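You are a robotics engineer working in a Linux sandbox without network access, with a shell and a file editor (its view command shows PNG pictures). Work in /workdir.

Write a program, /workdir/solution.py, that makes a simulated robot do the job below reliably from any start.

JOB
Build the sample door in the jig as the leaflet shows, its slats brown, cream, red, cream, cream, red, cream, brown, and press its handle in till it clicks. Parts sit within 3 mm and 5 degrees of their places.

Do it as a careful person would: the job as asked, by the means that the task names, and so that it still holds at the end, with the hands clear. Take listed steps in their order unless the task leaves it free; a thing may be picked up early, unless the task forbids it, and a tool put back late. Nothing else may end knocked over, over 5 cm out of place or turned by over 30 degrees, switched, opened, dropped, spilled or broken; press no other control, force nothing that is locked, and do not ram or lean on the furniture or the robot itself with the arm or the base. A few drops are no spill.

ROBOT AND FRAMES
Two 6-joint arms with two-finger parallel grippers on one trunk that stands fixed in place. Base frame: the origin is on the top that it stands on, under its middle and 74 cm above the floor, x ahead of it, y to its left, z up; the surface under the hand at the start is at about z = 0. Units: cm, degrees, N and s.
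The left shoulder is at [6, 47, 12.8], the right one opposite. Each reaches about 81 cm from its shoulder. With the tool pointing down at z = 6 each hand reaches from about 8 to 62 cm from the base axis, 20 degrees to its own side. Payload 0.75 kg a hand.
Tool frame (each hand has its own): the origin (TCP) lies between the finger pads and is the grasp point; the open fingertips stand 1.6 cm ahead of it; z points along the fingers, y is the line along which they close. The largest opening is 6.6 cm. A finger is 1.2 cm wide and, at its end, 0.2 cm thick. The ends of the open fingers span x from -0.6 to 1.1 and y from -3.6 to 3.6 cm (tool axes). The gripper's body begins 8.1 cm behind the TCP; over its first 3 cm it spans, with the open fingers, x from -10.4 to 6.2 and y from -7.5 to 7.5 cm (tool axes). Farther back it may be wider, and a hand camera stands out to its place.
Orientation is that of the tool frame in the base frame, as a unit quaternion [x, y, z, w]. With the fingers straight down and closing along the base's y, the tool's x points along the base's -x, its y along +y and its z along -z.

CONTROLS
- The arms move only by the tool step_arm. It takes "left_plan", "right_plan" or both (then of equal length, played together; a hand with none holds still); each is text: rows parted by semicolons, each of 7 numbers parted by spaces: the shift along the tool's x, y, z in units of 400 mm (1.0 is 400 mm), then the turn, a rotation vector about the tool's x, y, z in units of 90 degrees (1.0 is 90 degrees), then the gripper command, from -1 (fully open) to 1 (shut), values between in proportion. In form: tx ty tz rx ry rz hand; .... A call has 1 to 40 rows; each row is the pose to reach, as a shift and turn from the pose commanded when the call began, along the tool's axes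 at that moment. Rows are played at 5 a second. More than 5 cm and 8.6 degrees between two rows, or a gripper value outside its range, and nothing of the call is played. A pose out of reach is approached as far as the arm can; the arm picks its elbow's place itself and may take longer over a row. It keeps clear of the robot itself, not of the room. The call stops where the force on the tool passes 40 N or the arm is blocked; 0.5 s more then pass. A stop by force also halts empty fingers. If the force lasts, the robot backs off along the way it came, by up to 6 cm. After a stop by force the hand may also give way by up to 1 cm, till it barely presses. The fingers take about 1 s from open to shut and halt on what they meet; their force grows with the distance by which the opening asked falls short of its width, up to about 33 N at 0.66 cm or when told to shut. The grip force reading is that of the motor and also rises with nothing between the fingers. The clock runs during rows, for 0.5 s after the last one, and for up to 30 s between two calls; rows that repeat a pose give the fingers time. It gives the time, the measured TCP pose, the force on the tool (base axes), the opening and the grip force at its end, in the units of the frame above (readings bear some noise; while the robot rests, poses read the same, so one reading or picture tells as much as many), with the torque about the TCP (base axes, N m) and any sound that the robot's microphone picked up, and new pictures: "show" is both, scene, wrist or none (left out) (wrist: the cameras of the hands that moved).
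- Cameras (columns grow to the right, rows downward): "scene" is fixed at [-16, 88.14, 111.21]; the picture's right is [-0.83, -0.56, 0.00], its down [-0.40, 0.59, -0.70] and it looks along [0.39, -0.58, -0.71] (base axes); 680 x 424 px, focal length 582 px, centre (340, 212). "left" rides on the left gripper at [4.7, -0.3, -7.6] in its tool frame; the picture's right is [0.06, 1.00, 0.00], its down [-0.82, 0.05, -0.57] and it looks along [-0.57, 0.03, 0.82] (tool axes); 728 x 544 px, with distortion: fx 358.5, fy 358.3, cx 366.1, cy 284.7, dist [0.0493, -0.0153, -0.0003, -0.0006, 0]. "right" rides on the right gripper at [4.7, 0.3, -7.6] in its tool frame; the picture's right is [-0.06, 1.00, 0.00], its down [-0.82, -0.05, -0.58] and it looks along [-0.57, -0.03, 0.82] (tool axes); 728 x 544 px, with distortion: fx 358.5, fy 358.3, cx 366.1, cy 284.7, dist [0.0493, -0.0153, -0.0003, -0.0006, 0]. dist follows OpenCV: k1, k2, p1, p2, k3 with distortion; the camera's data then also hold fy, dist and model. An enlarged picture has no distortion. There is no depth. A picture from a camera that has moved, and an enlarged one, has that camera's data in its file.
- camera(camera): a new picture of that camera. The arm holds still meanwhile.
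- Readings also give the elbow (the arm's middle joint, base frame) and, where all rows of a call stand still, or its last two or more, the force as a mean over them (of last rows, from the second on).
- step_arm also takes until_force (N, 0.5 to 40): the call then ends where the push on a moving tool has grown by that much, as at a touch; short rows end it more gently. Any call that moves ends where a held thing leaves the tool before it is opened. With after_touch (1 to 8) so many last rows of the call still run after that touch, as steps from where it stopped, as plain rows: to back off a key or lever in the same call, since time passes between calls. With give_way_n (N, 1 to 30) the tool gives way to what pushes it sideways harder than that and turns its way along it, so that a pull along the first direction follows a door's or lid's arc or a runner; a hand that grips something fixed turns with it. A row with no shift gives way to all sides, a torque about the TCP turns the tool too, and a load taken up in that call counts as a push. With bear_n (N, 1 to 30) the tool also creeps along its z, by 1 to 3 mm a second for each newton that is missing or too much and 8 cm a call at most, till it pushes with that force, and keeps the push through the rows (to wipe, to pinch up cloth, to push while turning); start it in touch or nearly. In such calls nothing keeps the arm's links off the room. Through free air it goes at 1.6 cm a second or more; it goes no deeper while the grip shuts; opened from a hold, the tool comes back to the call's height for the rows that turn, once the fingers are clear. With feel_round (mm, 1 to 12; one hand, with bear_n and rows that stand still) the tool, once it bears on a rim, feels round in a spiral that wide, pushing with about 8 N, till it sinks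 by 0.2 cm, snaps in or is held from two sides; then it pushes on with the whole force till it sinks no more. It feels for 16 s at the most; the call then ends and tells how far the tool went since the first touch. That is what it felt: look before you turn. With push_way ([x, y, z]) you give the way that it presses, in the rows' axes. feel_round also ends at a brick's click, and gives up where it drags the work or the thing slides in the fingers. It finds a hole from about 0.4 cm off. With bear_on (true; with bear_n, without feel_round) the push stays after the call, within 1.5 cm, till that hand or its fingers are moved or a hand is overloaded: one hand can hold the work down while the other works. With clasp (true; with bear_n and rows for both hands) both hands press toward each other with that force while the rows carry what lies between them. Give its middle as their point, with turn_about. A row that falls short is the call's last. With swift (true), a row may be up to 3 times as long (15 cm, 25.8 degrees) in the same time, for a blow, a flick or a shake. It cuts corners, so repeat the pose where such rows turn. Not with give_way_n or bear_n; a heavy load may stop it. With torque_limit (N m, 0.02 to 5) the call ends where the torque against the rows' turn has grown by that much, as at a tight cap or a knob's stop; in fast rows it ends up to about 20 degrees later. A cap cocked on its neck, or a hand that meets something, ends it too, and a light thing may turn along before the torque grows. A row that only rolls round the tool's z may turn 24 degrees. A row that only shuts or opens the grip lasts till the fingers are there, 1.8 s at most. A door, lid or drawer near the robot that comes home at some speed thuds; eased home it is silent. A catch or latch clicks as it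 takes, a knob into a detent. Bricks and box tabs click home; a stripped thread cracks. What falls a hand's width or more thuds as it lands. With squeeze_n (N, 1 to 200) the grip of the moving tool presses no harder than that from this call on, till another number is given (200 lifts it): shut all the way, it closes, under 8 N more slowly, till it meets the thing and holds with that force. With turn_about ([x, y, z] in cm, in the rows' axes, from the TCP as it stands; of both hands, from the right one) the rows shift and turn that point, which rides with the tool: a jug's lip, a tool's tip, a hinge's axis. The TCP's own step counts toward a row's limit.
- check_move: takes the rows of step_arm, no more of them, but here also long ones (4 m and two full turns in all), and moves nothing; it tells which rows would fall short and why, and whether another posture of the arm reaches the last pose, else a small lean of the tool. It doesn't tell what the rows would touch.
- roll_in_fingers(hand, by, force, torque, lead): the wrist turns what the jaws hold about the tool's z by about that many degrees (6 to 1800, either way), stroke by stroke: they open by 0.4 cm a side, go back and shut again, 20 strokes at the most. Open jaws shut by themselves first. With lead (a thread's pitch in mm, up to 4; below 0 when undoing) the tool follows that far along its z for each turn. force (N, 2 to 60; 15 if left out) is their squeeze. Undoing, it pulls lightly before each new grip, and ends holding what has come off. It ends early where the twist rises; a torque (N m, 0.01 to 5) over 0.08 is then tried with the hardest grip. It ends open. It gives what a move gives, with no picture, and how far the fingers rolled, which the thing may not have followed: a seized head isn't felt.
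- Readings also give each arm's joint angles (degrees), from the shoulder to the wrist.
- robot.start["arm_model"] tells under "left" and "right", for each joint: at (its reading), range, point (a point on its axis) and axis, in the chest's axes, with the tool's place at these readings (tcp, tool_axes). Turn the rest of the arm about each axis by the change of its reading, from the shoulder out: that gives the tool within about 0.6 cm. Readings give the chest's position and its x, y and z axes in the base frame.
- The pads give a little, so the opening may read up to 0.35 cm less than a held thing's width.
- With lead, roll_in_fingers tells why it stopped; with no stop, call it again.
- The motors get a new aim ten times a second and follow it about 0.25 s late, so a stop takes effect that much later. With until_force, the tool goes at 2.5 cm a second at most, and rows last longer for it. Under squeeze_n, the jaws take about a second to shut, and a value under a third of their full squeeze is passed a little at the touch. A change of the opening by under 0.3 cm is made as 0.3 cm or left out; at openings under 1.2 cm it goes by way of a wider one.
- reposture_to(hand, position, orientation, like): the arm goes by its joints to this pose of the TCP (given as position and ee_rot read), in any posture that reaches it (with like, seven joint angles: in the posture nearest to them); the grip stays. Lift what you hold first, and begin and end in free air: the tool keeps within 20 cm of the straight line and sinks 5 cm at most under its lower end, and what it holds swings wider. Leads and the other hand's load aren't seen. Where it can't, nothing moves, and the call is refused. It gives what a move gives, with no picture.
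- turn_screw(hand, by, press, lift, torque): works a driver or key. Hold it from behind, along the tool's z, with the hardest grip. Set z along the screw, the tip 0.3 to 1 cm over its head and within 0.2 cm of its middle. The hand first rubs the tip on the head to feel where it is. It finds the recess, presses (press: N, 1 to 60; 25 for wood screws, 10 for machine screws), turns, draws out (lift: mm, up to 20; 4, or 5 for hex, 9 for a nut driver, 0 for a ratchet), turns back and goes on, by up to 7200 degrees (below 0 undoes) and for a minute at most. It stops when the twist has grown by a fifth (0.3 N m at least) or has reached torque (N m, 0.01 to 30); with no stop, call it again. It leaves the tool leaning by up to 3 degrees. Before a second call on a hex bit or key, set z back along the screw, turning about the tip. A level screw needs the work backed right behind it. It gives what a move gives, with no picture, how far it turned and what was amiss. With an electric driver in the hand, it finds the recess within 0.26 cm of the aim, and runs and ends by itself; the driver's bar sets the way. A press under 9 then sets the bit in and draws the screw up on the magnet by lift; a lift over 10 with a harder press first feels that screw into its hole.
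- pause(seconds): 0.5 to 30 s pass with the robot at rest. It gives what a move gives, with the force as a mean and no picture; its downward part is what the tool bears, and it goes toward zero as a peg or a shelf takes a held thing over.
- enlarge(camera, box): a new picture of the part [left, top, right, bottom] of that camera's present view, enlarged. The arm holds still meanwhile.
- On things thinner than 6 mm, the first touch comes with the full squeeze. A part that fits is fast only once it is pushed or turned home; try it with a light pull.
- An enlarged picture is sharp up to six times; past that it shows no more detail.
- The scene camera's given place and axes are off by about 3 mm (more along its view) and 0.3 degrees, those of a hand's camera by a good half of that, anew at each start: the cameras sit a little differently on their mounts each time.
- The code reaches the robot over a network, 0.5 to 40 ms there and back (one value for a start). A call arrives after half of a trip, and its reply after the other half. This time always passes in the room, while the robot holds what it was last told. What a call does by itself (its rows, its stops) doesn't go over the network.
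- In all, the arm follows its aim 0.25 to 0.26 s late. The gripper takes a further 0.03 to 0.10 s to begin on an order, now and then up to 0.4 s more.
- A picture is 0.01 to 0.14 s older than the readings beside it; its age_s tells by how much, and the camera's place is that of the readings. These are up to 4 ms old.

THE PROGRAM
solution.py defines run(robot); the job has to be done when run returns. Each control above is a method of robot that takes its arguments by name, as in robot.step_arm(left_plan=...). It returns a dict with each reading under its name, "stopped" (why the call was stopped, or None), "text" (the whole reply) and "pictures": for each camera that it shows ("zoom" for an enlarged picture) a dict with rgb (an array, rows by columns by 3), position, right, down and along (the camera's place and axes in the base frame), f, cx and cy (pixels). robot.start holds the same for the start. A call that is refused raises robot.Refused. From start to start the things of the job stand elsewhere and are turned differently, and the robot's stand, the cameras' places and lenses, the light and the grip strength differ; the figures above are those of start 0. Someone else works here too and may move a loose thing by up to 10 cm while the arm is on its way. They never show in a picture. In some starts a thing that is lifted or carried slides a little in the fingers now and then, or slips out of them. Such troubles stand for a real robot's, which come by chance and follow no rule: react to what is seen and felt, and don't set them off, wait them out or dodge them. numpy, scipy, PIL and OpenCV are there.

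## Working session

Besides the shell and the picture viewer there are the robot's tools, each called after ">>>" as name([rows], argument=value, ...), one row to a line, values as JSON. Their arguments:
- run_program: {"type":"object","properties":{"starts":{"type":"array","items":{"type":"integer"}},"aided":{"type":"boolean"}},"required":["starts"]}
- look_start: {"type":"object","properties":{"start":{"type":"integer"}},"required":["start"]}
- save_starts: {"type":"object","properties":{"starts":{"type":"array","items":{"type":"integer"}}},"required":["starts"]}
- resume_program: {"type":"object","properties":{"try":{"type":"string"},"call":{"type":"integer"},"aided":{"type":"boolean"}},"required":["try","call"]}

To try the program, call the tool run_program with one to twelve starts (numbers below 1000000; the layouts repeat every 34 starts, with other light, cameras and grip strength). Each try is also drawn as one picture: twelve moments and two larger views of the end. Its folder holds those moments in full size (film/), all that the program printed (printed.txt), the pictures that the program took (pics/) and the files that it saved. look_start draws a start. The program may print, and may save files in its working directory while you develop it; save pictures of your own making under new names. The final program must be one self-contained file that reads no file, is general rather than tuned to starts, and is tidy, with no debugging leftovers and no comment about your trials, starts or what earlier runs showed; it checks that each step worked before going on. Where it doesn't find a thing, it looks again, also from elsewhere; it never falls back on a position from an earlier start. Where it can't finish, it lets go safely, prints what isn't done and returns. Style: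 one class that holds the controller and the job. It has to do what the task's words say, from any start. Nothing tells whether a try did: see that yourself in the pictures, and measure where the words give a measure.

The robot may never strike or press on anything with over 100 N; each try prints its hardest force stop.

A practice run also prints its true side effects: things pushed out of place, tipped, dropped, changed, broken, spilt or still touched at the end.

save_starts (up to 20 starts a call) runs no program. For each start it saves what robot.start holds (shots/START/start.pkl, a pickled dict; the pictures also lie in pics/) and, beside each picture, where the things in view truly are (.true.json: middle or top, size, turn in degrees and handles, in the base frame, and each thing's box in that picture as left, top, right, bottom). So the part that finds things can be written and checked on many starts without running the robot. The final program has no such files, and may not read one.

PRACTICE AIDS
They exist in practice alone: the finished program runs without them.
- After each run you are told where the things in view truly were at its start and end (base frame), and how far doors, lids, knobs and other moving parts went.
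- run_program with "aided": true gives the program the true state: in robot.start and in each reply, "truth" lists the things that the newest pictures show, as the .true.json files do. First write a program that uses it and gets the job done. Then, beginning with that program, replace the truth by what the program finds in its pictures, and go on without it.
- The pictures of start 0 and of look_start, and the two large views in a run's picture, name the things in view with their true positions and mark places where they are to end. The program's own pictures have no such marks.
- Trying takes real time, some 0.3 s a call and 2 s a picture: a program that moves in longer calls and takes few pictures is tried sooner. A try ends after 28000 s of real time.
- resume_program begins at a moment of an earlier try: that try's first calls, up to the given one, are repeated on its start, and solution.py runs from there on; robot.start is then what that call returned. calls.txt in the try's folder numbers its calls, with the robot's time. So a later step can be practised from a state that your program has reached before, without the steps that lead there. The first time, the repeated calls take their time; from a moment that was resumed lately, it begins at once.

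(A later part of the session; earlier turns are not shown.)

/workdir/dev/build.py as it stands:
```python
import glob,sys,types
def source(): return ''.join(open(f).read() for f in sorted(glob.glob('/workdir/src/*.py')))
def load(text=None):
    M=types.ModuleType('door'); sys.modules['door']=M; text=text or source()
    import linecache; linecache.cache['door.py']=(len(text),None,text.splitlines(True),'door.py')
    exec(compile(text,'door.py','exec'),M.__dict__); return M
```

```bash
cd /workdir; wc -l src/*.py dev/*.py; cat solution.py; cat dev/harness.py; cat dev/sm.sh dev/lg.sh
```

```text
   355 src/a_geometry.py
   338 src/b_vision.py
   370 src/c_control.py
   142 src/d_survey.py
   152 src/e_grasp.py
   208 src/f_take.py
   305 src/g_seat.py
    12 dev/an1.py
    12 dev/an2.py
    14 dev/an3.py
    18 dev/an4.py
    16 dev/an5.py
   106 dev/ba.py
    52 dev/base.py
     4 dev/bp.py
     6 dev/build.py
    18 dev/cal.py
    36 dev/cal2.py
     9 dev/ck.py
    41 dev/edit.py
    25 dev/fake.py
    18 dev/feas.py
    12 dev/grip.py
   123 dev/harness.py
    18 dev/jig0.py
    37 dev/kin.py
    25 dev/lay.py
    11 dev/mont.py
    15 dev/plot.py
    19 dev/show.py
     4 dev/sol_main.py
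    20 dev/t_col.py
    19 dev/t_det.py
    14 dev/t_fit.py
     8 dev/t_handle.py
    30 dev/t_handle2.py
    25 dev/t_plan.py
    12 dev/t_replay.py
    70 dev/vis.py
  2719 total
import sys; sys.path.insert(0,'/workdir/dev')
from harness import *
M=build.load()
def run(robot): main(M,robot)
import sys,os,time,pickle,builtins,traceback,numpy as np
sys.path.insert(0,'/workdir/dev')
import build
np.set_printoptions(suppress=True,linewidth=220,precision=2)
class Wrap:
    def __init__(s,robot):
        s._r=robot; s.start=robot.start; s.Refused=robot.Refused; s.n=0; s.calls=[]; s.truth=robot.start.get('truth'); s.time=0; s.real=0
    def __getattr__(s,name):
        f=getattr(s._r,name)
        def call(**k):
            t=time.time(); r=f(**k); s.n+=1; s.real+=time.time()-t; s.time=r.get('time_s',s.time)
            if r.get('truth'): s.truth=r['truth']
            s.calls.append((s.n,name,k,{a:b for a,b in r.items() if a!='pictures'})); return r
        return call
LOG=None
def log(*a):
    global LOG
    LOG=LOG or open('dev.txt','w'); builtins.print(*a,file=LOG,flush=True)
def truth_things(w):
    t=w.truth
    return t['things'] if isinstance(t,dict) else t
def parts_from_truth(M,things):
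    out=[]; fx=[]
    for t in things:
        n=t['name']; x,y,z=t['centre']; T=M.shift(x,y,0)@M.turn('z',t['yaw'])
        if n=='leaflet':
            fx=[(T@M.turn('z',180)@M.shift(0,9.6,0)@M.turn('x',27),M.box(21.5,(-15,0.2),(0,30))),(np.eye(4),M.box((x+10,100),100,(0,100)))]; continue
        kind='slat' if 'slat' in n else 'slotted rail' if 'slotted' in n else 'rail' if 'rail' in n else 'stile' if 'stile' in n else 'handle'
        sh=M.SHAPES[kind]
        T=T@M.shift(0,0,sh.half[2]) if kind not in('stile','handle') else T@M.shift(0,0,.95)@M.turn('z',90)@M.turn('x',-90) if kind=='stile' else T@M.shift(0,0,.68)@M.turn('x',92)
        out.append(M.Record(kind=kind,wood=n.split()[0] if kind=='slat' else 'brass' if kind=='handle' else 'oak',shape=sh,pose=T))
    return out,fx
def places(M,jig):
    out=[('stile','oak',jig@M.turn('z',a)@M.shift(M.POCKET_MIDDLE,0,12.82)@M.turn('y',-90)) for a in(0,180)]; z=3.
    for k,w in[('rail','oak')]+[('slat',w) for w in'walnut maple cherry maple'.split()]+[('rail','oak')]+[('slat',w) for w in'maple cherry maple walnut'.split()]+[('slotted rail','oak')]:
        h=M.SHAPES[k].half[2]; out.append((k,w,jig@M.shift(0,0,z+h))); z+=2*h
    return out+[('handle','brass',jig@M.shift(0,0,z+1.05))]
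import cv2,show
def instrument(M,w):
    """logs fits and steps"""
    fit=M.fit_edges; M.NFIT=0; os.makedirs('fits',exist_ok=True)
    def fit_edges(views,bodies,others,freedoms,*a,**k):
        M.NFIT+=1; tones=[v.tone for v in views]
        if M.SAVE:
            big=[{k:v.__dict__.pop(k) for k in('tone','tints','edges','free') if k in v.__dict__} for v in views]
            blob=pickle.dumps((views,bodies,others,freedoms))
            for v,t in zip(views,big): v.__dict__.update(t)
        t=time.time(); r=fit(views,bodies,others,freedoms,*a,**k)
        log(f'  fit {M.NFIT} call {w.n}',' '.join(f'{b.shown:.0f}:{b.found:.2f}' for b in bodies),'|',' '.join(str(f.step) for f in freedoms[:M.NSTEP]),'%.1fs'%(time.time()-t))
        fresh=M.LASTFIT!=w.n; M.LASTFIT=w.n
        if M.SAVE and fresh and bodies[0].found<0.8 and bodies[0].shown>0: open(f'fits/{M.NFIT:03d}.pkl','wb').write(blob)
        if M.SAVE and (fresh or bodies[0].found>0.6): cv2.imwrite(f'fits/{M.NFIT:03d}.jpg',np.hstack([cv2.resize(show.overlay(M,v,bodies,others),(728,544)) for v in views]))
        return r
    M.fit_edges=fit_edges; M.SAVE=True; M.NSTEP=3; M.LASTFIT=-1
    def wrap(name,after=None):
        f=getattr(M.DoorBuilder,name)
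        def g(s,*a,**k):
            if not after: log(name,[x if isinstance(x,str) else getattr(x,'kind','') for x in a if isinstance(x,str) or hasattr(x,'kind')],'call',w.n,'t',w.time,'real',round(w.real))
            n=w.n; r=f(s,*a,**k)
            if after: after(s,r,w.n-n,*a)
            return r
        setattr(M.DoorBuilder,name,g)
    for n in('inspect','pick','hand_over','watch','confirm','press','put_down','finish'): wrap(n)
    M.DoorBuilder.trace=lambda s,*a: log('  trace',*[np.round(x,2) if isinstance(x,(float,list,np.ndarray)) else x for x in a])
    M.print=lambda *a: (log('PRINT',*a),builtins.print(*a))
    wrap('sight_built',lambda s,r,n,*a: log('  heights',r))
    adv=M.DoorBuilder.advance
    def advance(s): checkpoint(s,w,str(w.n),quiet=True); log('STEP',len(s.built),s.holder(),'call',w.n,'t',w.time); adv(s)
    M.DoorBuilder.advance=advance
    def settled(s,r,n,h,tool,*a): d,an=M.apart(s.tool(h),tool); log(f'  settle {h[0]} {r} n={n} {d:.2f} {an:.2f}')
    wrap('settle',settled)
    wrap('grip',lambda s,r,n,h,o: log(f'  grip {h[0]} {o:.1f} -> {s.width(h)} F {s.reading[h+"_grip_force"]} n={n}'))
    def sent(s,r,n,h,*a):
        if not r: log('  STOP',h,'call',w.n,s.read_joints(h).round(),s.tool(h)[:3,3].round(),s.reading['stopped'],[l for l in s.reading['text'].split('\n') if l and not l.startswith(('left_','right_','chest','time','stops so far')) and 'joints allow a turn' not in l])
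        else:
            l=[l for l in s.reading['text'].split('\n') if l and not l.startswith(('left_','right_','chest','time','stops so far')) and 'joints allow a turn' not in l]
            if l: log('  note',l)
    wrap('send',sent)
def checkpoint(d,w,name,extra=None,quiet=False):
    st={k:v for k,v in d.__dict__.items() if k not in('robot','reading','probe','start','survey')}; pickle.dump((st,extra,w.n),open(f'ck_{name}.pkl','wb'))
    if not quiet: log('CHECKPOINT',name,'call',w.n)
def restore(d,path):
    st,extra,n=pickle.load(open(path,'rb')); d.__dict__.update(st); return extra
def true_parts(M,st):
    import json
    return parts_from_truth(M,json.load(open(f'/workdir/shots/{st%34}/pics/000_scene.true.json'))['things'])[0]
def compare(M,d,T):
    out=[]; used=set(); E=[]
    for t in T:
        stuff={'walnut':'brown','maple':'cream','cherry':'red'}.get(t.wood,t.wood)
        p=min(d.loose,key=lambda p:M.length(p.pose[:2,3]-t.pose[:2,3]),default=None); e=p.pose[:2,3]-t.pose[:2,3] if p else np.array([99,99])
        if M.length(e)>4: out.append(f'MISSED {t.kind} {stuff} {t.pose[:2,3]}'); continue
        used.add(id(p)); E.append([*e,p.rank])
        if (p.kind,p.stuff)!=(t.kind,stuff): out.append(f'WRONG {t.kind} {stuff} as {p.kind} {p.stuff} {t.pose[:2,3]} r{p.rank:.2f}')
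        elif p.kind in('stile','handle') and p.pose[:3,2]@t.pose[:3,2]<0: out.append(f'FLIP {p.kind}')
    out+=[f'EXTRA {p.kind} {p.stuff} {p.pose[:2,3]} r{p.rank:.2f}' for p in d.loose if id(p) not in used]
    E=np.array(E).reshape(-1,3); m=np.median(E[:,:2],0)
    return f'offset {m} worst {M.length(E[:,:2]-m).max(initial=0):.1f} minrank {E[:,2].min(initial=9):.2f} '+'; '.join(out)
def keep_views(M):
    f=M.DoorBuilder.take_picture; V=[]
    def g(s,*a,**k):
        v=f(s,*a,**k); V.append(M.Record(**{a:b for a,b in v.__dict__.items() if a!='tone'})); return v
    M.DoorBuilder.take_picture=g; return V
def main(M,robot,resume=None,save=True,tweak=None):
    w=Wrap(robot); instrument(M,w); M.SAVE=save; st=int(os.getcwd().split('start')[-1].split('_')[0])
    try:
        if resume:
            ck=pickle.load(open(f'/workdir/runs/{resume[0]}/ck_{resume[1]}.pkl','rb')); d=M.DoorBuilder.__new__(M.DoorBuilder); d.__dict__.update(ck[0]); d.robot=w; d.reading=robot.start; w.n=ck[2]; d.survey=lambda:None
            upgrade(M,d)
            if tweak: tweak(d)
        else:
            d=M.DoorBuilder(w); sv=d.survey
            def survey(): sv(); log('SURVEY',w.time,d.jig.pose[:2,3],compare(M,d,true_parts(M,st)),list(d.fixtures))
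            d.survey=survey
        d.build()
    except Exception: log(traceback.format_exc())
    log('end',w.time,round(w.real)); pickle.dump(w.calls,open('calls.pkl','wb'))
def upgrade(M,d):
    for t in d.things()+[a.held for a in d.arms.values() if a.held]: t.shape=M.SHAPES[t.kind]
    d.__dict__.setdefault('confirmed',len(d.built)); d.__dict__.setdefault('clicked',False)
    for a in d.arms.values():
        if a.held:
            a.held.__dict__.setdefault('in_hand',a.held.grasp); a.held.hold.__dict__.setdefault('middle',M.grasps_for(a.held.kind)[0].middle)
#!/bin/bash
# sm.sh NNN : one summary per run
for d in /workdir/runs/$1_*; do echo "== $(basename $d): $(grep -a '^SURVEY' $d/dev.txt | cut -c8-200)"; awk '/^STEP/{c=$5} /PRINT|STOP|  note|^press|^put_down|Error|File /{print "  @" c, substr($0,1,190)} /^end/{print "  " $0}' $d/dev.txt | sed -e 's/ real [0-9]*//; s/ t [0-9.]*$//; s/; the commanded pose is now the measured one//; s/PRINT //'; done
#!/bin/bash
# lg.sh run [from call] [to call] : compact log
grep -v "^  fit\|^  settle\|^  grip\|stops so far: [0-9]*, the hardest at [0-9]* N'\]$" /workdir/runs/$1/dev.txt | cut -c1-230 | sed -e 's/ real [0-9]*//' | awk '/^STEP/{printf "\n%s |",$0;next}{gsub(/ t [0-9.]+/,"");printf " %s;",$0}'; echo
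```

```bash
cd /workdir; cat src/a_geometry.py
```

```text
"""Builds the slatted sample door in its jig and presses its handle in.

Lengths are in cm and angles in degrees. A pose is a 4 x 4 matrix; most helpers also take stacks of them.
A part's own frame lies in its middle, with x along it, y through its thickness and z across its height.
"""
import itertools
from collections import Counter
from contextlib import suppress
from functools import cache
from types import SimpleNamespace as Record

import cv2
import numpy as np
from scipy.linalg import block_diag
from scipy.ndimage import maximum_filter
from scipy.spatial.transform import Rotation


# ---------------------------------------------------------------- geometry

def shift(x, y, z):
    T = np.tile(np.eye(4), np.broadcast(x, y, z).shape + (1, 1))
    T[..., 0, 3], T[..., 1, 3], T[..., 2, 3] = x, y, z
    return T


def turn(axis, angle):
    """A turn about the axis "x", "y" or "z"."""
    i, j = {"x": (1, 2), "y": (2, 0), "z": (0, 1)}[axis]
    angle = np.radians(angle)
    T = np.tile(np.eye(4), angle.shape + (1, 1))
    T[..., i, i] = T[..., j, j] = np.cos(angle)
    T[..., j, i], T[..., i, j] = np.sin(angle), -np.sin(angle)
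    return T


def pose_of(step):
    """The pose of six numbers: a shift and a rotation vector."""
    step = np.array(step, float)
    T = shift(step[..., 0], step[..., 1], step[..., 2])
    turns = Rotation.from_rotvec(step[..., 3:].reshape(-1, 3), degrees=True).as_matrix()
    T[..., :3, :3] = turns.reshape(T[..., :3, :3].shape)
    return T


def step_of(T):
    turns = Rotation.from_matrix(T[..., :3, :3].reshape(-1, 3, 3)).as_rotvec(degrees=True)
    return np.concatenate([T[..., :3, 3], turns.reshape(T[..., :3, 3].shape)], -1)


def frame(position, axes):
    T = shift(*position)
    T[:3, :3] = Rotation.from_matrix(np.column_stack(axes)).as_matrix()
    return T


def inverse(T):
    return np.linalg.inv(T)


def carry(T, points):
    return np.asarray(points, float) @ np.swapaxes(T[..., :3, :3], -1, -2) + T[..., None, :3, 3]


def length(vectors):
    return np.linalg.norm(vectors, axis=-1)


def among(thing, things):
    return any(thing is other for other in things)


def unit(vectors):
    return vectors / np.maximum(length(vectors), 1e-9)[..., None]


def apart(A, B):
    """The distance and the angle between two poses."""
    step = step_of(inverse(A) @ B)
    return length(step[..., :3]), length(step[..., 3:])


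def between(A, B, shares):
    return A @ pose_of(np.multiply.outer(shares, step_of(inverse(A) @ B)))


def box(x, y, z):
    """A box as its low and high corner; a single number stands for the span from minus to plus that."""
    return np.array([sorted(s) if np.ndim(s) else (-s, s) for s in (x, y, z)], float).T


def mirrored(boxes, axis):
    boxes = np.array(boxes).reshape(-1, 2, 3)
    return np.concatenate([boxes, np.sort(boxes * (1 - 2 * np.eye(3)["xyz".index(axis)]), axis=1)])


def corners(bounds):
    return np.array(list(itertools.product(*bounds.T)))


def spheres_in(boxes):
    """Spheres (x, y, z, radius) that roughly fill these boxes."""
    spheres = []
    for low, high in boxes:
        radius = (high - low).min() / 2
        spans = [np.linspace(a + radius, b - radius, 1 + int(np.ceil((b - a - 2.2 * radius) / max(1.5 * radius, 0.9))))
                 for a, b in zip(low, high)]
        spheres += [(*centre, 1.15 * radius) for centre in itertools.product(*spans)]
    return np.array(spheres)


def edge_sites(boxes, spacing):
    """Short pieces of the edges of a union of boxes: middle, half span, outward direction and edge number."""
    cuts = [np.unique(np.r_[boxes[:, :, k].ravel().round(4), -1e3, 1e3]) for k in range(3)]
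    cells = np.stack(np.meshgrid(*[(c[1:] + c[:-1]) / 2 for c in cuts], indexing="ij"), -1)[..., None, :]
    filled = ((cells > boxes[:, 0]) & (cells < boxes[:, 1])).all(-1).any(-1)
    sites = []
    for a, b, c in ((0, 1, 2), (1, 2, 0), (2, 0, 1)):
        grid = filled.transpose(a, b, c)
        for j, k in np.ndindex(grid.shape[1] - 1, grid.shape[2] - 1):
            first = 0
            for around, run in itertools.groupby(map(tuple, grid[:, j:j + 2, k:k + 2].reshape(-1, 4))):
                last = first + len(list(run))
                start, span, first = cuts[a][first], cuts[a][last] - cuts[a][first], last
                if sum(around) % 2 == 0 or span < 0.25:
                    continue
                count, edge = int(np.ceil(span / spacing)), len(sites)
                for n in range(count):
                    site = np.zeros((3, 3))
                    site[0, [a, b, c]] = start + span * (n + 0.5) / count, cuts[b][j + 1], cuts[c][k + 1]
                    site[1, a] = 0.36 * span / count
                    site[2, [b, c]] = np.array(around) @ [(1, 1), (1, -1), (-1, 1), (-1, -1)]
                    site[0] -= site[2] * BEVEL * (sum(around) == 1)
                    sites.append((*site.ravel(), edge, sum(around)))
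    sites = np.array(sites)
    return Record(middle=sites[:, :3], half=sites[:, 3:6], out=sites[:, 6:9], edge=sites[:, 9].astype(int),
                  convex=sites[:, 10] == 1)


def top_spots(boxes, up, count=48):
    """Points spread over what shows of a union of boxes from the side up."""
    low, high, axis = boxes[:, 0].min(0), boxes[:, 1].max(0), np.argmax(np.abs(up))
    spots = low + (high - low) * (np.arange(4 * count)[:, None] * (0.618034, 0.754878, 0.56984) % 1)
    over = np.delete((spots[:, None] > boxes[:, 0] + 0.2) & (spots[:, None] < boxes[:, 1] - 0.2), axis, -1).all(-1)
    spots[:, axis] = up[axis] * np.where(over, (up[axis] * boxes[:, :, axis]).max(1), -np.inf).max(1)
    return spots[over.any(1)][:count]


def shape(*groups, flips="", spacing=1.5, hollow=0.0):
    """A rigid shape made of boxes.

    flips names the axes about which half a turn leaves it as it is; hollow is half the length of a slot in its top.
    """
    boxes = np.concatenate([np.reshape(group, (-1, 2, 3)) for group in groups])
    bounds = np.array([boxes[:, 0].min(0), boxes[:, 1].max(0)])
    tops = {up: top_spots(boxes, up) for up in ((0, 0, 1), (0, 1, 0), (0, -1, 0))}
    return Record(boxes=boxes, bounds=bounds, half=bounds[1], sites=edge_sites(boxes, spacing), hollow=hollow,
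                  tops={up: spots for up, spots in tops.items() if len(spots)},
                  flips=np.array([np.eye(4)] + [turn(axis, 180) for axis in flips]))


def top_of(model, pose):
    return model.tops[max(model.tops, key=lambda up: pose[2, :3] @ up)]


def solids(pairs):
    """Packs pairs of a pose and its boxes for tests on all the boxes at once."""
    pairs = [(T, np.reshape(boxes, (-1, 2, 3))) for T, boxes in pairs]
    boxes = np.concatenate([boxes for _, boxes in pairs])
    poses = np.concatenate([np.tile(T, (len(boxes), 1, 1)) for T, boxes in pairs]) @ shift(*boxes.mean(1).T)
    half = (boxes[:, 1] - boxes[:, 0]) / 2
    return Record(into=inverse(poses)[:, :3].astype(np.float32), half=half.astype(np.float32),
                  middle=poses[:, :3, 3], reach=np.einsum("mij,mj->mi", abs(poses[:, :3, :3]), half))


def into_solids(packed, points, chosen=slice(None)):
    """The points in the frame of each box, as (axis, box, point)."""
    into = packed.into[chosen].transpose(1, 0, 2)
    return into[..., :3] @ points.T.astype(np.float32) + into[..., 3:]


def gap_to(packed, centres, radii, limit=6.0):
    """For each row of spheres, its least distance from the boxes, up to the limit."""
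    points, pad = centres.reshape(-1, 3), radii.max() + limit
    near = ((packed.middle + packed.reach > points.min(0) - pad)
            & (packed.middle - packed.reach < points.max(0) + pad)).all(1)
    beyond = np.maximum(abs(into_solids(packed, points, near)) - packed.half[near].T[..., None], 0)
    gaps = np.sqrt((beyond * beyond).sum(0).min(0, initial=1e4)).reshape(centres.shape[:-1]) - radii
    return np.minimum(gaps.min(-1), limit)


def hidden(packed, points, eye):
    """Which points have a box between them and the eye."""
    start, end = into_solids(packed, points), into_solids(packed, eye[None])
    way = np.where(abs(end - start) < 1e-6, 1e-6, end - start)
    middle, span = -start / way, packed.half.T[..., None] / abs(way)
    enter, leave = (middle - span).max(0), (middle + span).min(0)
    return ((leave > np.maximum(enter, 0)) & (enter < 1) & (leave < 1)).any(0)


# ---------------------------------------------------------------- the job

BEVEL = 0.015
SHAPES = {
    "slat": shape(box(7.44, 0.65, 0.8), box(8.25, 0.3, 0.8), flips="xyz"),
    "rail": shape(box(7.46, 0.95, 1.5), box(8.25, 0.3, 1.5), flips="xyz"),
    "slotted rail": shape(box(7.46, 0.95, (-1.5, 0.3)), mirrored(box(7.46, (0.18, 0.95), 1.5), "y"),
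                          mirrored([box((3.03, 7.46), 0.95, 1.5), box((3.03, 8.25), 0.3, 1.5)], "x"),
                          flips="z", hollow=3),
    "stile": shape(box(12, 0.95, (-1.6, 0.72)), mirrored(box(12, (0.35, 0.95), 1.6), "y"), flips="z", hollow=12),
    "handle": shape(box(4.2, 0.57, (0.9, 2.02)), box(4.0, 0.69, (-1.14, -0.87)), box(3.0, 0.15, (-2.05, -1.0)),
                    mirrored(box((2.4, 3.2), 0.1, 1.0), "x"), flips="z", spacing=1.0),
    "stand": shape(mirrored(box(5, (0.25, 1.8), (0, 1.15)), "y"), mirrored(box((3.1, 5), 1.8, (0, 1.15)), "x"), flips="z"),
    "jig": shape(box(15, 4.95, (0, 0.82)), box(7.47, 3, (0, 3)), mirrored(box(13.5, (1.005, 3), (0, 3)), "y"),
                 mirrored([box((10.76, 13.5), 3, (0, 3)), box((10.76, 13), 2.15, (0, 6.85)),
                           *mirrored(box((9.15, 13), (1.005, 2.15), (0, 6.85)), "y")], "x"), spacing=2.0),
    "leaflet": shape(box(21, (0, 0.2), (0, 29.7)), spacing=3.0),
}
# How each thing may lie on the bench; the parts come in the first way and may fall into the others.
RESTS = {
    "slat": [shift(0, 0, 0.8), shift(0, 0, 0.65) @ turn("x", 90)],
    "rail": [shift(0, 0, 1.5), shift(0, 0, 0.95) @ turn("x", 90)],
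    "slotted rail": [shift(0, 0, 1.5), shift(0, 0, 0.95) @ turn("x", 90)],
    "stile": [shift(0, 0, 0.95) @ turn("x", 90), shift(0, 0, 1.6)],
    "handle": [shift(0, 0, 0.67) @ turn("x", 92)],
    "stand": [np.eye(4)],
    "jig": [np.eye(4)],
    "leaflet": [turn("x", -27)],
}
SLATS = ("brown", "cream", "red", "cream", "cream", "red", "cream", "brown")
STEPS = ([("stile", "oak")] * 2 + [("rail", "oak")] + [("slat", stuff) for stuff in SLATS[:4]] + [("rail", "oak")]
         + [("slat", stuff) for stuff in SLATS[4:]] + [("slotted rail", "oak"), ("handle", "brass")])
JIG_HULL = np.concatenate([[box(16.5, 4.95, (0, 0.9)), box(13.5, 3, (0, 3))],
                           mirrored(box((9.15, 13), 2.15, (0, 6.85)), "x")])
POCKET_MIDDLE, POCKET_FLOOR, POCKET_TOP, DECK, DOOR_TOP, HANDLE_RISE = 9.115, 0.82, 6.85, 3.0, 24.82, 1.15
DOOR_HULL = box(12.2, 2.5, (0, DOOR_TOP + 1.5))
# How a part enters its opening, in the opening's frame: the corner of its foot that goes first, that corner's key
# poses (along, across, up, pitch, roll), the depth that shows it is in, what a camera must see and what it enlarges.
ENTRIES = {
    "stile": Record(corner=(1.6, 0.95), depth=0.8, sights=corners(box((-2.4, 4.1), 2.5, (-4, 7))),
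                    window=box((-2.4, 4.1), 2.5, (-4, 7)),
                    keys=[(-0.45, -0.25, 0.6, 0, 9), (-0.45, -0.25, -0.13, 0, 9), (-0.45, 0.25, -0.18, 0, 9),
                          (-0.45, 0.25, -0.7, 0, 7), (-0.45, 0.1, -1.3, -1, 3), (-0.45, 0, -1.9, -2, 0)]),
    "rail": Record(corner=(8, 0.3), depth=0.5, sights=np.vstack([corners(b) for b in mirrored(box((7, 11), 1.2, 1.5), "x")]),
                   window=box(11, 1.5, (-2, 4)),
                   keys=[(-0.3, -0.25, 0.5, 2.5, 8), (-0.3, -0.25, -0.15, 2.5, 8), (-0.3, 0.45, -0.45, 2.7, 8),
                         (0.2, 0, -0.5, 2.9, 8), (0.2, -0.25, -0.5, 2.7, 8), (0.2, -0.25, -0.5, 1.25, 8),
                         (0.2, 0.45, -0.6, 0.35, 7), (0, 0, -1.2, 0, 0)]),
    "handle": Record(corner=(3, 0.15), depth=0.25, sights=corners(box(4.5, 1, (0, 3))), window=box(7, 1.5, (-2, 5)),
                     keys=[(-0.5, -0.25, 0.5, 7, 12), (-0.5, -0.25, -0.15, 7, 12), (-0.5, 0.4, -0.35, 7, 12),
                           (-0.5, 0.1, -0.45, 7, 0), (0.35, 0, -0.45, 7, 0), (0.35, 0, -0.55, 0, 0), (0.1, 0, -0.75, 0, 0)]),
}


# ---------------------------------------------------------------- the robot

HANDS = ("left", "right")
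OTHER = {"left": "right", "right": "left"}
SIDE = {"left": 1, "right": -1}
ELBOW, FOREARM, WRIST = (5.955, 0, 30.0), 30.0, 19.98
JOINT_RANGE = np.array([(-172, -100, 24, -170, 8, -170), (172, 68, 172, 170, 122, 170)])
OPEN = 6.6
UPPER_ARM_BOXES = np.array([box(3.5, 3.5, (-3, 27)), box((-3, 9), 3.5, (24, 33.5))])
FOREARM_BOXES = np.array([box(3, 3, (-3, 33))])
HAND_BOXES = np.array([box(1.8, 7.5, (-10.2, -7.5)), box((-3.8, 1.5), 2.2, (-13.5, -8.7)),
                       box((-11.5, -6.7), 2.2, (-13.8, -9.6)), box((-7, -3), 2.2, (-13.8, -11.5)),
                       box((1.7, 6.2), 1.2, (-9.7, -7.3)), box(3.7, 3.7, (-23, -13.5))])
FURNITURE = np.array([box((-30, 6), 6, (0, 6)), box((-40, 4), 4.5, (0, 110)), box((-4.5, 16.5), (36.5, 57.5), (0, 3)),
                      box((-4.5, 16.5), (-57.5, -36.5), (0, 3))])
TABLE = box(200, 200, (-50, 0))
UNSEEN_BACK = np.array([box((43, 150), 150, (0, 14)), box((50, 150), 150, (0, 28)), box((60, 150), 150, (0, 150))])


def shoulder_of(hand):
    return shift(6, 47 * SIDE[hand], 12.8)


def link_poses(shoulder, joints):
    """The poses of upper arm, forearm and tool."""
    q = np.moveaxis(joints, -1, 0)
    upper = shoulder @ turn("z", q[0]) @ turn("y", q[1])
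    fore = upper @ shift(*ELBOW) @ turn("y", q[2]) @ turn("z", q[3])
    return upper, fore, fore @ shift(0, 0, FOREARM) @ turn("y", q[4]) @ turn("z", q[5]) @ shift(0, 0, WRIST)


def joints_for(shoulder, tool):
    """The joint angles for a tool pose, elbow up; a pose beyond reach gives a stretched arm."""
    tool = inverse(shoulder) @ tool
    x, y, z = np.moveaxis(tool[..., :3, 3] - WRIST * tool[..., :3, 2], -1, 0)
    upper, far, lean = length(ELBOW), np.sqrt(x * x + y * y + z * z), np.arctan2(np.hypot(x, y), z)
    at_shoulder = np.arccos(np.clip((upper ** 2 + far ** 2 - FOREARM ** 2) / (2 * upper * far), -1, 1))
    at_wrist = np.arccos(np.clip((FOREARM ** 2 + far ** 2 - upper ** 2) / (2 * FOREARM * far), -1, 1))
    pan, lift, slope = np.degrees([np.arctan2(y, x), lean - at_shoulder - np.arctan2(ELBOW[0], ELBOW[2]),
                                   lean + at_wrist])
    rest = turn("y", -slope) @ turn("z", -pan) @ tool
    wrist = np.degrees([np.arctan2(rest[..., 1, 2], rest[..., 0, 2]), np.arccos(np.clip(rest[..., 2, 2], -1, 1)),
                        np.arctan2(rest[..., 2, 1], -rest[..., 2, 0])])
    return np.stack([pan, lift, slope - lift, *wrist], -1)


def slack(joints):
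    """How many degrees the nearest joint is from the end of its range."""
    return np.minimum(joints - JOINT_RANGE[0], JOINT_RANGE[1] - joints).min(-1)


def gravity_load(joints):
    """The rough torque of the arm's own weight on each joint, in N m."""
    upper, fore, tool = link_poses(np.eye(4), joints)
    elbow, wrist = fore[..., :3, 3], tool[..., :3, 3] - WRIST * tool[..., :3, 2]
    hand = 9 * (tool @ [-0.8, 0, -10, 1])[..., :3]
    arm = hand + 7 * (elbow + wrist) / 2
    levers = [0 * hand, arm + 8 * elbow / 2, arm - 16 * elbow, hand - 9 * wrist, hand - 9 * wrist, hand - 9 * wrist]
    axes = [upper[..., :3, 1]] * 3 + [fore[..., :3, 2], fore[..., :3, 1], tool[..., :3, 2]]
    return np.stack([(np.cross(lever, [0, 0, -0.01]) * axis).sum(-1) for lever, axis in zip(levers, axes)], -1)


def finger_boxes(opening):
    """Both tapering fingers and their sliders, as slices."""
    slices = [box((0.1 - 0.424 * b, 1.1 + 0.273 * b), (0, min(0.15 + 0.33 * b, 2)), (1.6 - b, 1.6 - a))
              for a, b in itertools.pairwise((0, 0.7, 1.5, 2.5, 3.6, 5, 7))] + [box(2.2, (0.5, 2.7), (-8, -5.4))]
    return mirrored(np.array(slices) + (0, opening / 2, 0), "y")


def finger_spheres(opening):
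    spheres = []
    for back in (0.2, 0.6, 1.2, 2, 3, 4.2, 5.6, 7, 8.5):
        wide = min(back, 6.6)
        radius, low, high = min(0.12 + 0.17 * back, 1.3), 0.1 - 0.424 * wide, 1.1 + 0.273 * wide
        spheres += [(x, side * (opening / 2 + radius), 1.6 - back, radius * (1 + 0.04 * back))
                    for x in np.linspace(low + radius, high - radius, 3) for side in (-1, 1)]
    return np.array(spheres)


ARM_SPHERES = [spheres_in(boxes) + (0, 0, 0, 0.3) for boxes in (UPPER_ARM_BOXES[1:], FOREARM_BOXES, HAND_BOXES)]

HAND_CORNERS = np.concatenate([corners(bounds) for bounds in HAND_BOXES])


@cache
def grasps_for(kind):
    """The ways to hold a part, as tool poses in its frame: from which side, at which spot and with what lean."""
    grasps, handle = [], kind == "handle"
    half, middle = (np.array([4.2, 0.6, 0.6]), shift(0, 0, 1.45)) if handle else (SHAPES[kind].half, np.eye(4))
    packed, hand = solids([(np.eye(4), SHAPES[kind].bounds)]), ARM_SPHERES[2]
    for side in range(4):
        spots = {"stile": range(-8, 9, 2), "handle": [(-3, 0, 3), (-1, 0, 1), (), (-1, 0, 1)][side]}.get(
            kind, (-5, -4, -3, -1, 0, 1, 3, 4, 5))
        width, depth = 2 * half[1 + side % 2], min(half[2 - side % 2] - 0.22, 0.75)
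        for spot, lean, flip in itertools.product(spots, (-45, -35, -25, -12, 0, 12, 25, 35, 45), (0, 180)):
            pose = (middle @ turn("x", 90 * side) @ shift(spot, 0, -depth) @ turn("y", lean)
                    @ shift(-0.5 * np.sign(lean), 0, 0) @ turn("x", 180) @ turn("z", flip) @ shift(-0.6, 0, -1.6))
            if gap_to(packed, carry(pose, hand[:, :3]), hand[:, 3]) > 0.3:
                grasps.append(Record(pose=pose, middle=middle, side=side, spot=spot, lean=lean, width=width,
                                     spare=1.1 if handle and side % 2 else 2.3))
    return grasps
```

```bash
cd /workdir; cat src/g_seat.py
```

```text
    # ------------------------------------------------------------ seating a part

    def place_for(self, step):
        kind = STEPS[step][0]
        if kind == "stile":
            return self.jig.pose @ turn("z", 180 * step) @ shift(POCKET_MIDDLE, 0, POCKET_FLOOR + 12) @ turn("y", -90)
        below = DECK + sum(2 * SHAPES[kind].half[2] for kind, _ in STEPS[2:step])
        return self.jig.pose @ shift(0, 0, below + (HANDLE_RISE if kind == "handle" else SHAPES[kind].half[2]))

    def door_axes(self, position):
        return frame(position, self.jig.pose[:3, :3].T)

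    def door_play(self):
        """Puts the stiles and the upper bars in their places for a fit; gives them, the jig and the play they have."""
        parts, freedoms = self.built[:2] + self.built[2:][-2:], []
        for part in parts:
            part.pose = part.place
            if part.kind == "stile":
                about, play = (*part.place[:2, 3], POCKET_FLOOR), [0.03, 0.04, 0.05, 0.4, 0.4, 1]
            else:
                about, play = part.place[:3, 3], [0.04, 0.12, 0.03, 1, 0.1, 0.5]
            freedoms.append(freedom([part], self.door_axes(about), play))
        return [self.jig, *parts], freedoms

    def mouth(self, part, place):
        """The frame in the middle of the opening that takes a part, as it was last seen."""
        if part.kind == "stile":
            return frame((*place[:2, 3], POCKET_TOP), [-place[:3, 2], np.cross(place[:3, 2], [0, 0, 1]), [0, 0, 1]])
        if part.kind == "handle":
            middle, along = carry(self.built[-1].pose, [(0, 0, 1.5)])[0], self.built[-1].pose[:3, 0]
        else:
            ends = [carry(stile.pose, [(12 * np.sign(stile.pose[2, 0]), 0, 1.2)])[0] for stile in self.built[:2]]
            middle, along = np.mean(ends, 0), ends[0] - ends[1]
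        along = unit(along * (1, 1, 0)) * np.sign(along @ self.jig.pose[:3, 0])
        return frame(middle, [along, np.cross([0, 0, 1], along), [0, 0, 1]])

    def watch(self, part, seating, points):
        """Brings the held part over its place, and the other hand to where its camera sees these points."""
        hand, watcher = seating.hand, OTHER[seating.hand]
        side = np.array([0, SIDE[watcher], 0])
        toward, distance = 0.7 * side + (0, 0, 0.75), 26
        if part.kind == "stile":
            toward, distance = 0.5 * seating.place[:3, 2] + 0.5 * side + (0, 0, 0.8), 24
        elif part.kind == "handle":
            toward, distance = 0.7 * side + (-0.35, 0, 0.6), 20
        avoid = [pair for joints in seating.joints[[0, len(seating.joints) // 2, -1]]
                 for pair in self.arm_boxes(hand, joints, seating.grasp.width)]
        joints = self.viewpoint(watcher, points, toward, distance, avoid=avoid, without=self.built + [self.jig])
        if joints is None:
            raise Setback(f"there is no view of the {part.kind}'s place")
        self.arms[watcher].opening = OPEN
        self.go(watcher, joints)
        self.go(hand, self.solve(hand, seating.route[0] @ inverse(part.grasp)))
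        if abs(self.joints(watcher) - joints).max() > 4:
            self.go(watcher, joints)

    def sight_at_door(self, hand, points, leeway):
        pose = self.sight_held(hand, leeway, self.take_picture(OTHER[hand], points), *self.door_play())
        if pose is None:
            raise Setback(f"the {self.arms[hand].held.kind} isn't made out over the door")
        return pose

    def carry_through(self, hand, poses, pace=0.25):
        """Takes the held part through these poses; False if the arm was stopped."""
        return self.glide(hand, np.array(poses) @ inverse(self.arms[hand].held.grasp), pace)

    def thread(self, part, seating):
        """Works the held part into its opening and sees that it is in.

        The fits are closer than the arms can aim. So the part comes in tilted, one corner first: that corner slides
        over the rim till it drops in and is caught by the far wall, which then guides the rest.
        """
        hand, way = seating.hand, ENTRIES.get(part.kind, ENTRIES["rail"])
        mouth = self.mouth(part, seating.place)
        upright = frame((0, 0, 0), (inverse(mouth) @ seating.place)[:3, :3].round().T)
        foot = shift(0, 0, abs(upright[2, :3]) @ -part.shape.bounds[0]) @ upright
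        points = carry(mouth, way.sights)
        self.watch(part, seating, points)
        window = carry(mouth, corners(way.window))

        def poses(keys):
            along, across, up, pitch, roll = np.array(keys, float).T
            return (self.mouth(part, seating.place) @ shift(along, across, up) @ shift(*way.corner, 0) @ turn("y", pitch)
                    @ turn("x", -roll) @ shift(*-np.array(way.corner), 0) @ foot)

        for attempt in range(4):
            self.sight_at_door(hand, window, 1.0)
            hover = poses([way.keys[0]])[0]
            self.carry_through(hand, [shift(0, 0, 0.8) @ hover, hover], 0.7)
            self.settle(hand, hover @ inverse(part.grasp))
            self.sight_at_door(hand, window, 0.3)
            self.carry_through(hand, poses(np.array(way.keys[1:]) * (1, 1 + 0.25 * attempt, 1, 1, 1)))
            pose = inverse(self.mouth(part, seating.place)) @ self.sight_at_door(hand, window, 0.6)
            ends = carry(pose @ inverse(foot), [(way.corner[0], 0, 0), (-way.corner[0], 0, 0)])
            if ends[:, 2].max() < -way.depth and abs(ends[:, 1]).max() < 0.3:
                return
            self.glide(hand, [shift(0, 0, 1.6 - way.keys[-1][2]) @ self.tool(hand)], 0.5)
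        raise Setback(f"the {part.kind} doesn't go in")

    def seat(self, part, seating):
        """Threads the held part in, lets it down and lets go of it.

        The lowest rail has to slide the last bit by itself and jams if it tilts, so the fingers leave it briskly and
        with hardly any play.
        """
        hand, arm = seating.hand, self.arms[seating.hand]
        self.clicked, lowest = False, len(self.built) == 2
        self.thread(part, seating)
        if part.kind == "stile":
            foot = self.mouth(part, seating.place) @ shift(0, 0, POCKET_FLOOR - POCKET_TOP)
            self.carry_through(hand, [foot @ shift(out, 0, up) @ turn("y", -lean) @ inverse(foot) @ seating.place
                                      for out, up, lean in ((0.25, 3.2, 3), (0.25, 1.2, 3), (0.05, 0.6, 1), (0, 0, 0))], 0.4)
        elif part.kind != "handle":
            self.carry_through(hand, seating.route[-1:], 0.8)
        self.grip(hand, part.hold.width + (0.06 if lowest else 1.6 if part.kind == "stile" else 0.6))
        part.pose = part.place = seating.place
        part.hand, arm.held = hand, None
        self.built.append(part)
        free, away = self.retreat(part, self.tool(hand))
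        self.glide(hand, [free], 3.6 if lowest else 0.9)
        arm.opening = OPEN
        self.glide(hand, [free, away])

    def sight_built(self, view, guesses):
        """Finds the newest part of the door in a view; gives how far its two ends stand over their places, or None."""
        part, fits = self.built.pop(), []
        for guess in guesses:
            bodies, freedoms = self.door_play()
            seen = Record(shape=part.shape, pose=guess)
            play = [0.06, 0.15, 0.5, 0.5, 0.5, 1] if part.kind == "stile" else [0.05, 0.13, 0.5, 1.5, 2.5, 0.6]
            free = freedom([seen], self.door_axes(guess[:3, 3]), play)
            others = [other for other in self.things() if not among(other, bodies)]
            fit_edges([view], [seen, *bodies], others, [free, self.camera_freedom(view), *freedoms])
            ends = carry(seen.pose, part.shape.bounds * (1, 0, 0)) - carry(part.place, part.shape.bounds * (1, 0, 0))
            if seen.shown >= 10 and seen.found > 0.72 and ends[:, 2].min() > -0.4:
                fits.append(Record(merit=seen.found - 0.05 * (ends[:, 2].max() > 0.3), pose=seen.pose, camera=view.pose,
                                   heights=ends[:, 2]))
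                if fits[-1].merit > 0.85:
                    break
        self.door_play()
        self.built.append(part)
        if not fits:
            return None
        best = max(fits, key=lambda fit: fit.merit)
        part.pose, view.pose = best.pose, best.camera
        return best.heights

    def hangs(self, part):
        """The poses in which a part may have come to rest on its way down, lowest first."""
        about = self.door_axes(part.place[:3, 3])
        if part.kind in ("stile", "handle"):
            return [shift(0, 0, rise) @ part.place for rise in np.arange(0, 6 if part.kind == "stile" else 1, 0.9)]
        return [shift(0, 0, rise + abs(tilt) / 7.2) @ about @ turn("y", tilt) @ inverse(about) @ part.place
                for rise in np.arange(0, DOOR_TOP + 2.5 - about[2, 3], 1.3) for tilt in (0, 8, -8, 16, -16)]

    def press(self, part, point, travel):
        """Presses down on a point of a built part with shut fingers, till it clicks or stands firm."""
        across, along, twist = np.array(list(itertools.product(range(-80, 81, 10), range(-60, 61, 10), range(0, 360, 90)))).T
        tools = (self.door_axes(point) @ turn("x", across) @ turn("y", along) @ turn("x", 180) @ turn("z", twist)
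                 @ shift(-0.6, 0, -1.6))
        force = 33 if part.kind == "handle" else 18
        heights, options = shift(0, 0, np.array([3.5, 1, -travel, -travel - 2.5]))[:, None], []
        for hand in HANDS:
            joints = self.solve(hand, heights @ tools)
            room = slack(joints).min(0)
            cost = abs(across) / 12 + abs(along) / 25 + 40 / np.maximum(room, 1) + (twist % 180 == 0)
            chosen = np.nonzero((room > 5) & (abs(np.diff(joints, axis=0)).max((0, 2)) < 20))[0]
            gaps = self.gap_meter(hand, self.room([part]), 0)
            options += itertools.islice(((cost[k], hand, k, joints[0, k]) for k in chosen[np.argsort(cost[chosen])]
                                         if gaps(joints[:3, k]).min() > 0.4), 1)
        if not options:
            raise Setback(f"no hand gets at the {part.kind} to press it")
        _, hand, k, joints = min(options)
        self.arms[hand].opening = OPEN
        self.go(hand, joints)
        view, tool = self.take_picture(hand), inverse(part.pose) @ tools[k]
        seen = self.sight_built(view, [part.pose]) is not None
        tool = self.camera_pose(hand, view.read) @ inverse(view.pose) @ part.pose @ tool if seen else tools[k]
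        self.grip(hand, 0)
        self.glide(hand, [shift(0, 0, 0.8) @ tool], 0.8)
        self.settle(hand, shift(0, 0, 0.8) @ tool)
        resting, self.clicked = self.reading[hand + "_force"][2], False
        for down in np.arange(0, travel + 7, 0.5):
            went = self.glide(hand, [shift(0, 0, -down) @ tool], 0.25)
            push, sunk = abs(self.reading[hand + "_force"][2] - resting), tool[2, 3] - self.tool(hand)[2, 3]
            self.trace("press", down, push, sunk, self.clicked)
            if self.clicked or not went or push > force or sunk > travel + 1.2:
                break
        self.glide(hand, [shift(0, 0, 3.5) @ tool], 0.8)

    def confirm(self):
        """Sees that the newest part sits in its place, and presses it down where it stands high or has to click."""
        part = self.built[-1]
        hand, presses, misses = part.hand, 0, 0
        heights = self.sight_built(self.take_picture(hand), [part.place])
        if heights is not None and heights.max() > 0.22 and part.kind != "handle":
            heights = None
        while presses < 5:
            if heights is not None:
                if heights.max() < (0.35 if presses else 0.22) and (self.clicked or part.kind != "handle"):
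                    part.pose, self.confirmed = part.place, len(self.built)
                    return
                top = part.pose[:3, 3] + (0, 0, abs(part.place[2, :3]) @ part.shape.half)
                if part.kind not in ("stile", "handle"):
                    top += part.pose[:3, 0] * np.clip(10 * (heights[1] - heights[0]), -4.5, 4.5)
                self.press(part, top, max(top[2] - part.place[2, 3] - abs(part.place[2, :3]) @ part.shape.half, 0))
                presses += 1
            points = carry(part.pose, corners(part.shape.bounds + [[-1], [1]]))
            view = self.look_from(hand, points, (-1, 0.5 * SIDE[hand], 0.6), 26, without=self.built + [self.jig])
            heights = view and self.sight_built(view, self.hangs(part))
            if heights is None:
                hand, misses = OTHER[hand], misses + 1
            if misses >= 4:
                self.forget(self.built.pop(), part.place[:3, 3], 14)
                raise Setback(f"the {part.kind} isn't in the door")
        raise Stuck(f"the {part.kind} doesn't go home")

    # ------------------------------------------------------------ the job

    def advance(self):
        """Does the next thing that the next part needs: picking it up, handing it over, seating it or checking it."""
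        step, hand = len(self.built), self.holder()
        if self.confirmed < step:
            return self.confirm()
        place = self.place_for(step)
        if hand is None:
            return (step == 0 and self.make_room()) or self.take(*STEPS[step], place)
        part = self.arms[hand].held
        self.sight_held(hand, 1.0)
        if (part.kind, part.stuff) != STEPS[step]:
            return self.put_down(hand)
        seatings = self.good_seatings(hand, part, place, [self.true_grasp(part)])
        if seatings:
            return self.seat(part, seatings[0])
        onward = self.good_seatings(OTHER[hand], part, place, grasps_for(part.kind), 40)
        plan = self.plan_handover(hand, part, self.true_grasp(part), onward)
        return self.hand_over(hand, *plan) if plan else self.put_down(hand)

    def withdraw(self, hand):
        """Backs a hand out of a tight spot by the straight line that leaves it the most room."""
        arm, tool = self.arms[hand], self.tool(hand)
        gaps = self.gap_meter(hand, self.room() + self.other_arm(hand), held=arm.held)
        if gaps(self.joints(hand))[0] > 2:
            return
        up, back, options = np.array([0, 0, 1.0]), -tool[:3, 2], []
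        for way in [up] if arm.held else [back, unit(back + up)]:
            for far in (2, 4, 6):
                joints = self.solve(hand, shift(*np.outer(way, np.linspace(0.5, far, 8))) @ tool)
                if slack(joints).min() > 0:
                    options.append((np.minimum(gaps(joints), 2.5).sum() + (way is back), shift(*way * far) @ tool))
        if options:
            if arm.adrift:
                self.anchor(hand)
            self.glide(hand, [max(options, key=lambda option: option[0])[1]], 0.8)

    def recover(self):
        """After a setback: notes a part that has left the hand, and gets both hands into free air."""
        hand = self.holder()
        if hand:
            self.grip(hand, 0)
            part = self.arms[hand].held
            if self.width(hand) < part.hold.width - 0.45:
                self.arms[hand].held = None
                self.forget(part, self.tool(hand)[:3, 3], 14)
        for hand in sorted(HANDS, key=lambda hand: self.arms[hand].held is not None):
            self.withdraw(hand)

    def finish(self):
        """Lays down what is still held and takes both hands away from the door."""
        for hand in HANDS:
            with suppress(Setback):
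                self.withdraw(hand)
                if self.arms[hand].held:
                    self.put_down(hand)
            with suppress(Setback):
                self.go(hand, PARKED[hand])

    def build(self):
        tries = Counter()
        try:
            self.survey()
            while self.confirmed < len(STEPS):
                tries[self.confirmed] += 1
                if tries[self.confirmed] > 45:
                    raise Stuck(f"the {STEPS[self.confirmed][0]} can't be brought into its place")
                try:
                    self.advance()
                except Setback as trouble:
                    print(f"Part {self.confirmed + 1}: {trouble}.")
                    tries[self.confirmed] += 2
                    with suppress(Setback):
                        self.recover()
            print("The door is built and its handle has clicked in.")
        except (Setback, Stuck) as trouble:
            left = ", ".join(f"{stuff} {kind}" for kind, stuff in STEPS[self.confirmed:])
            print(f"Not done: {trouble}. Not in place: {left}.")
        self.finish()

    def trace(self, *args):
        pass


def run(robot):
    DoorBuilder(robot).build()
```

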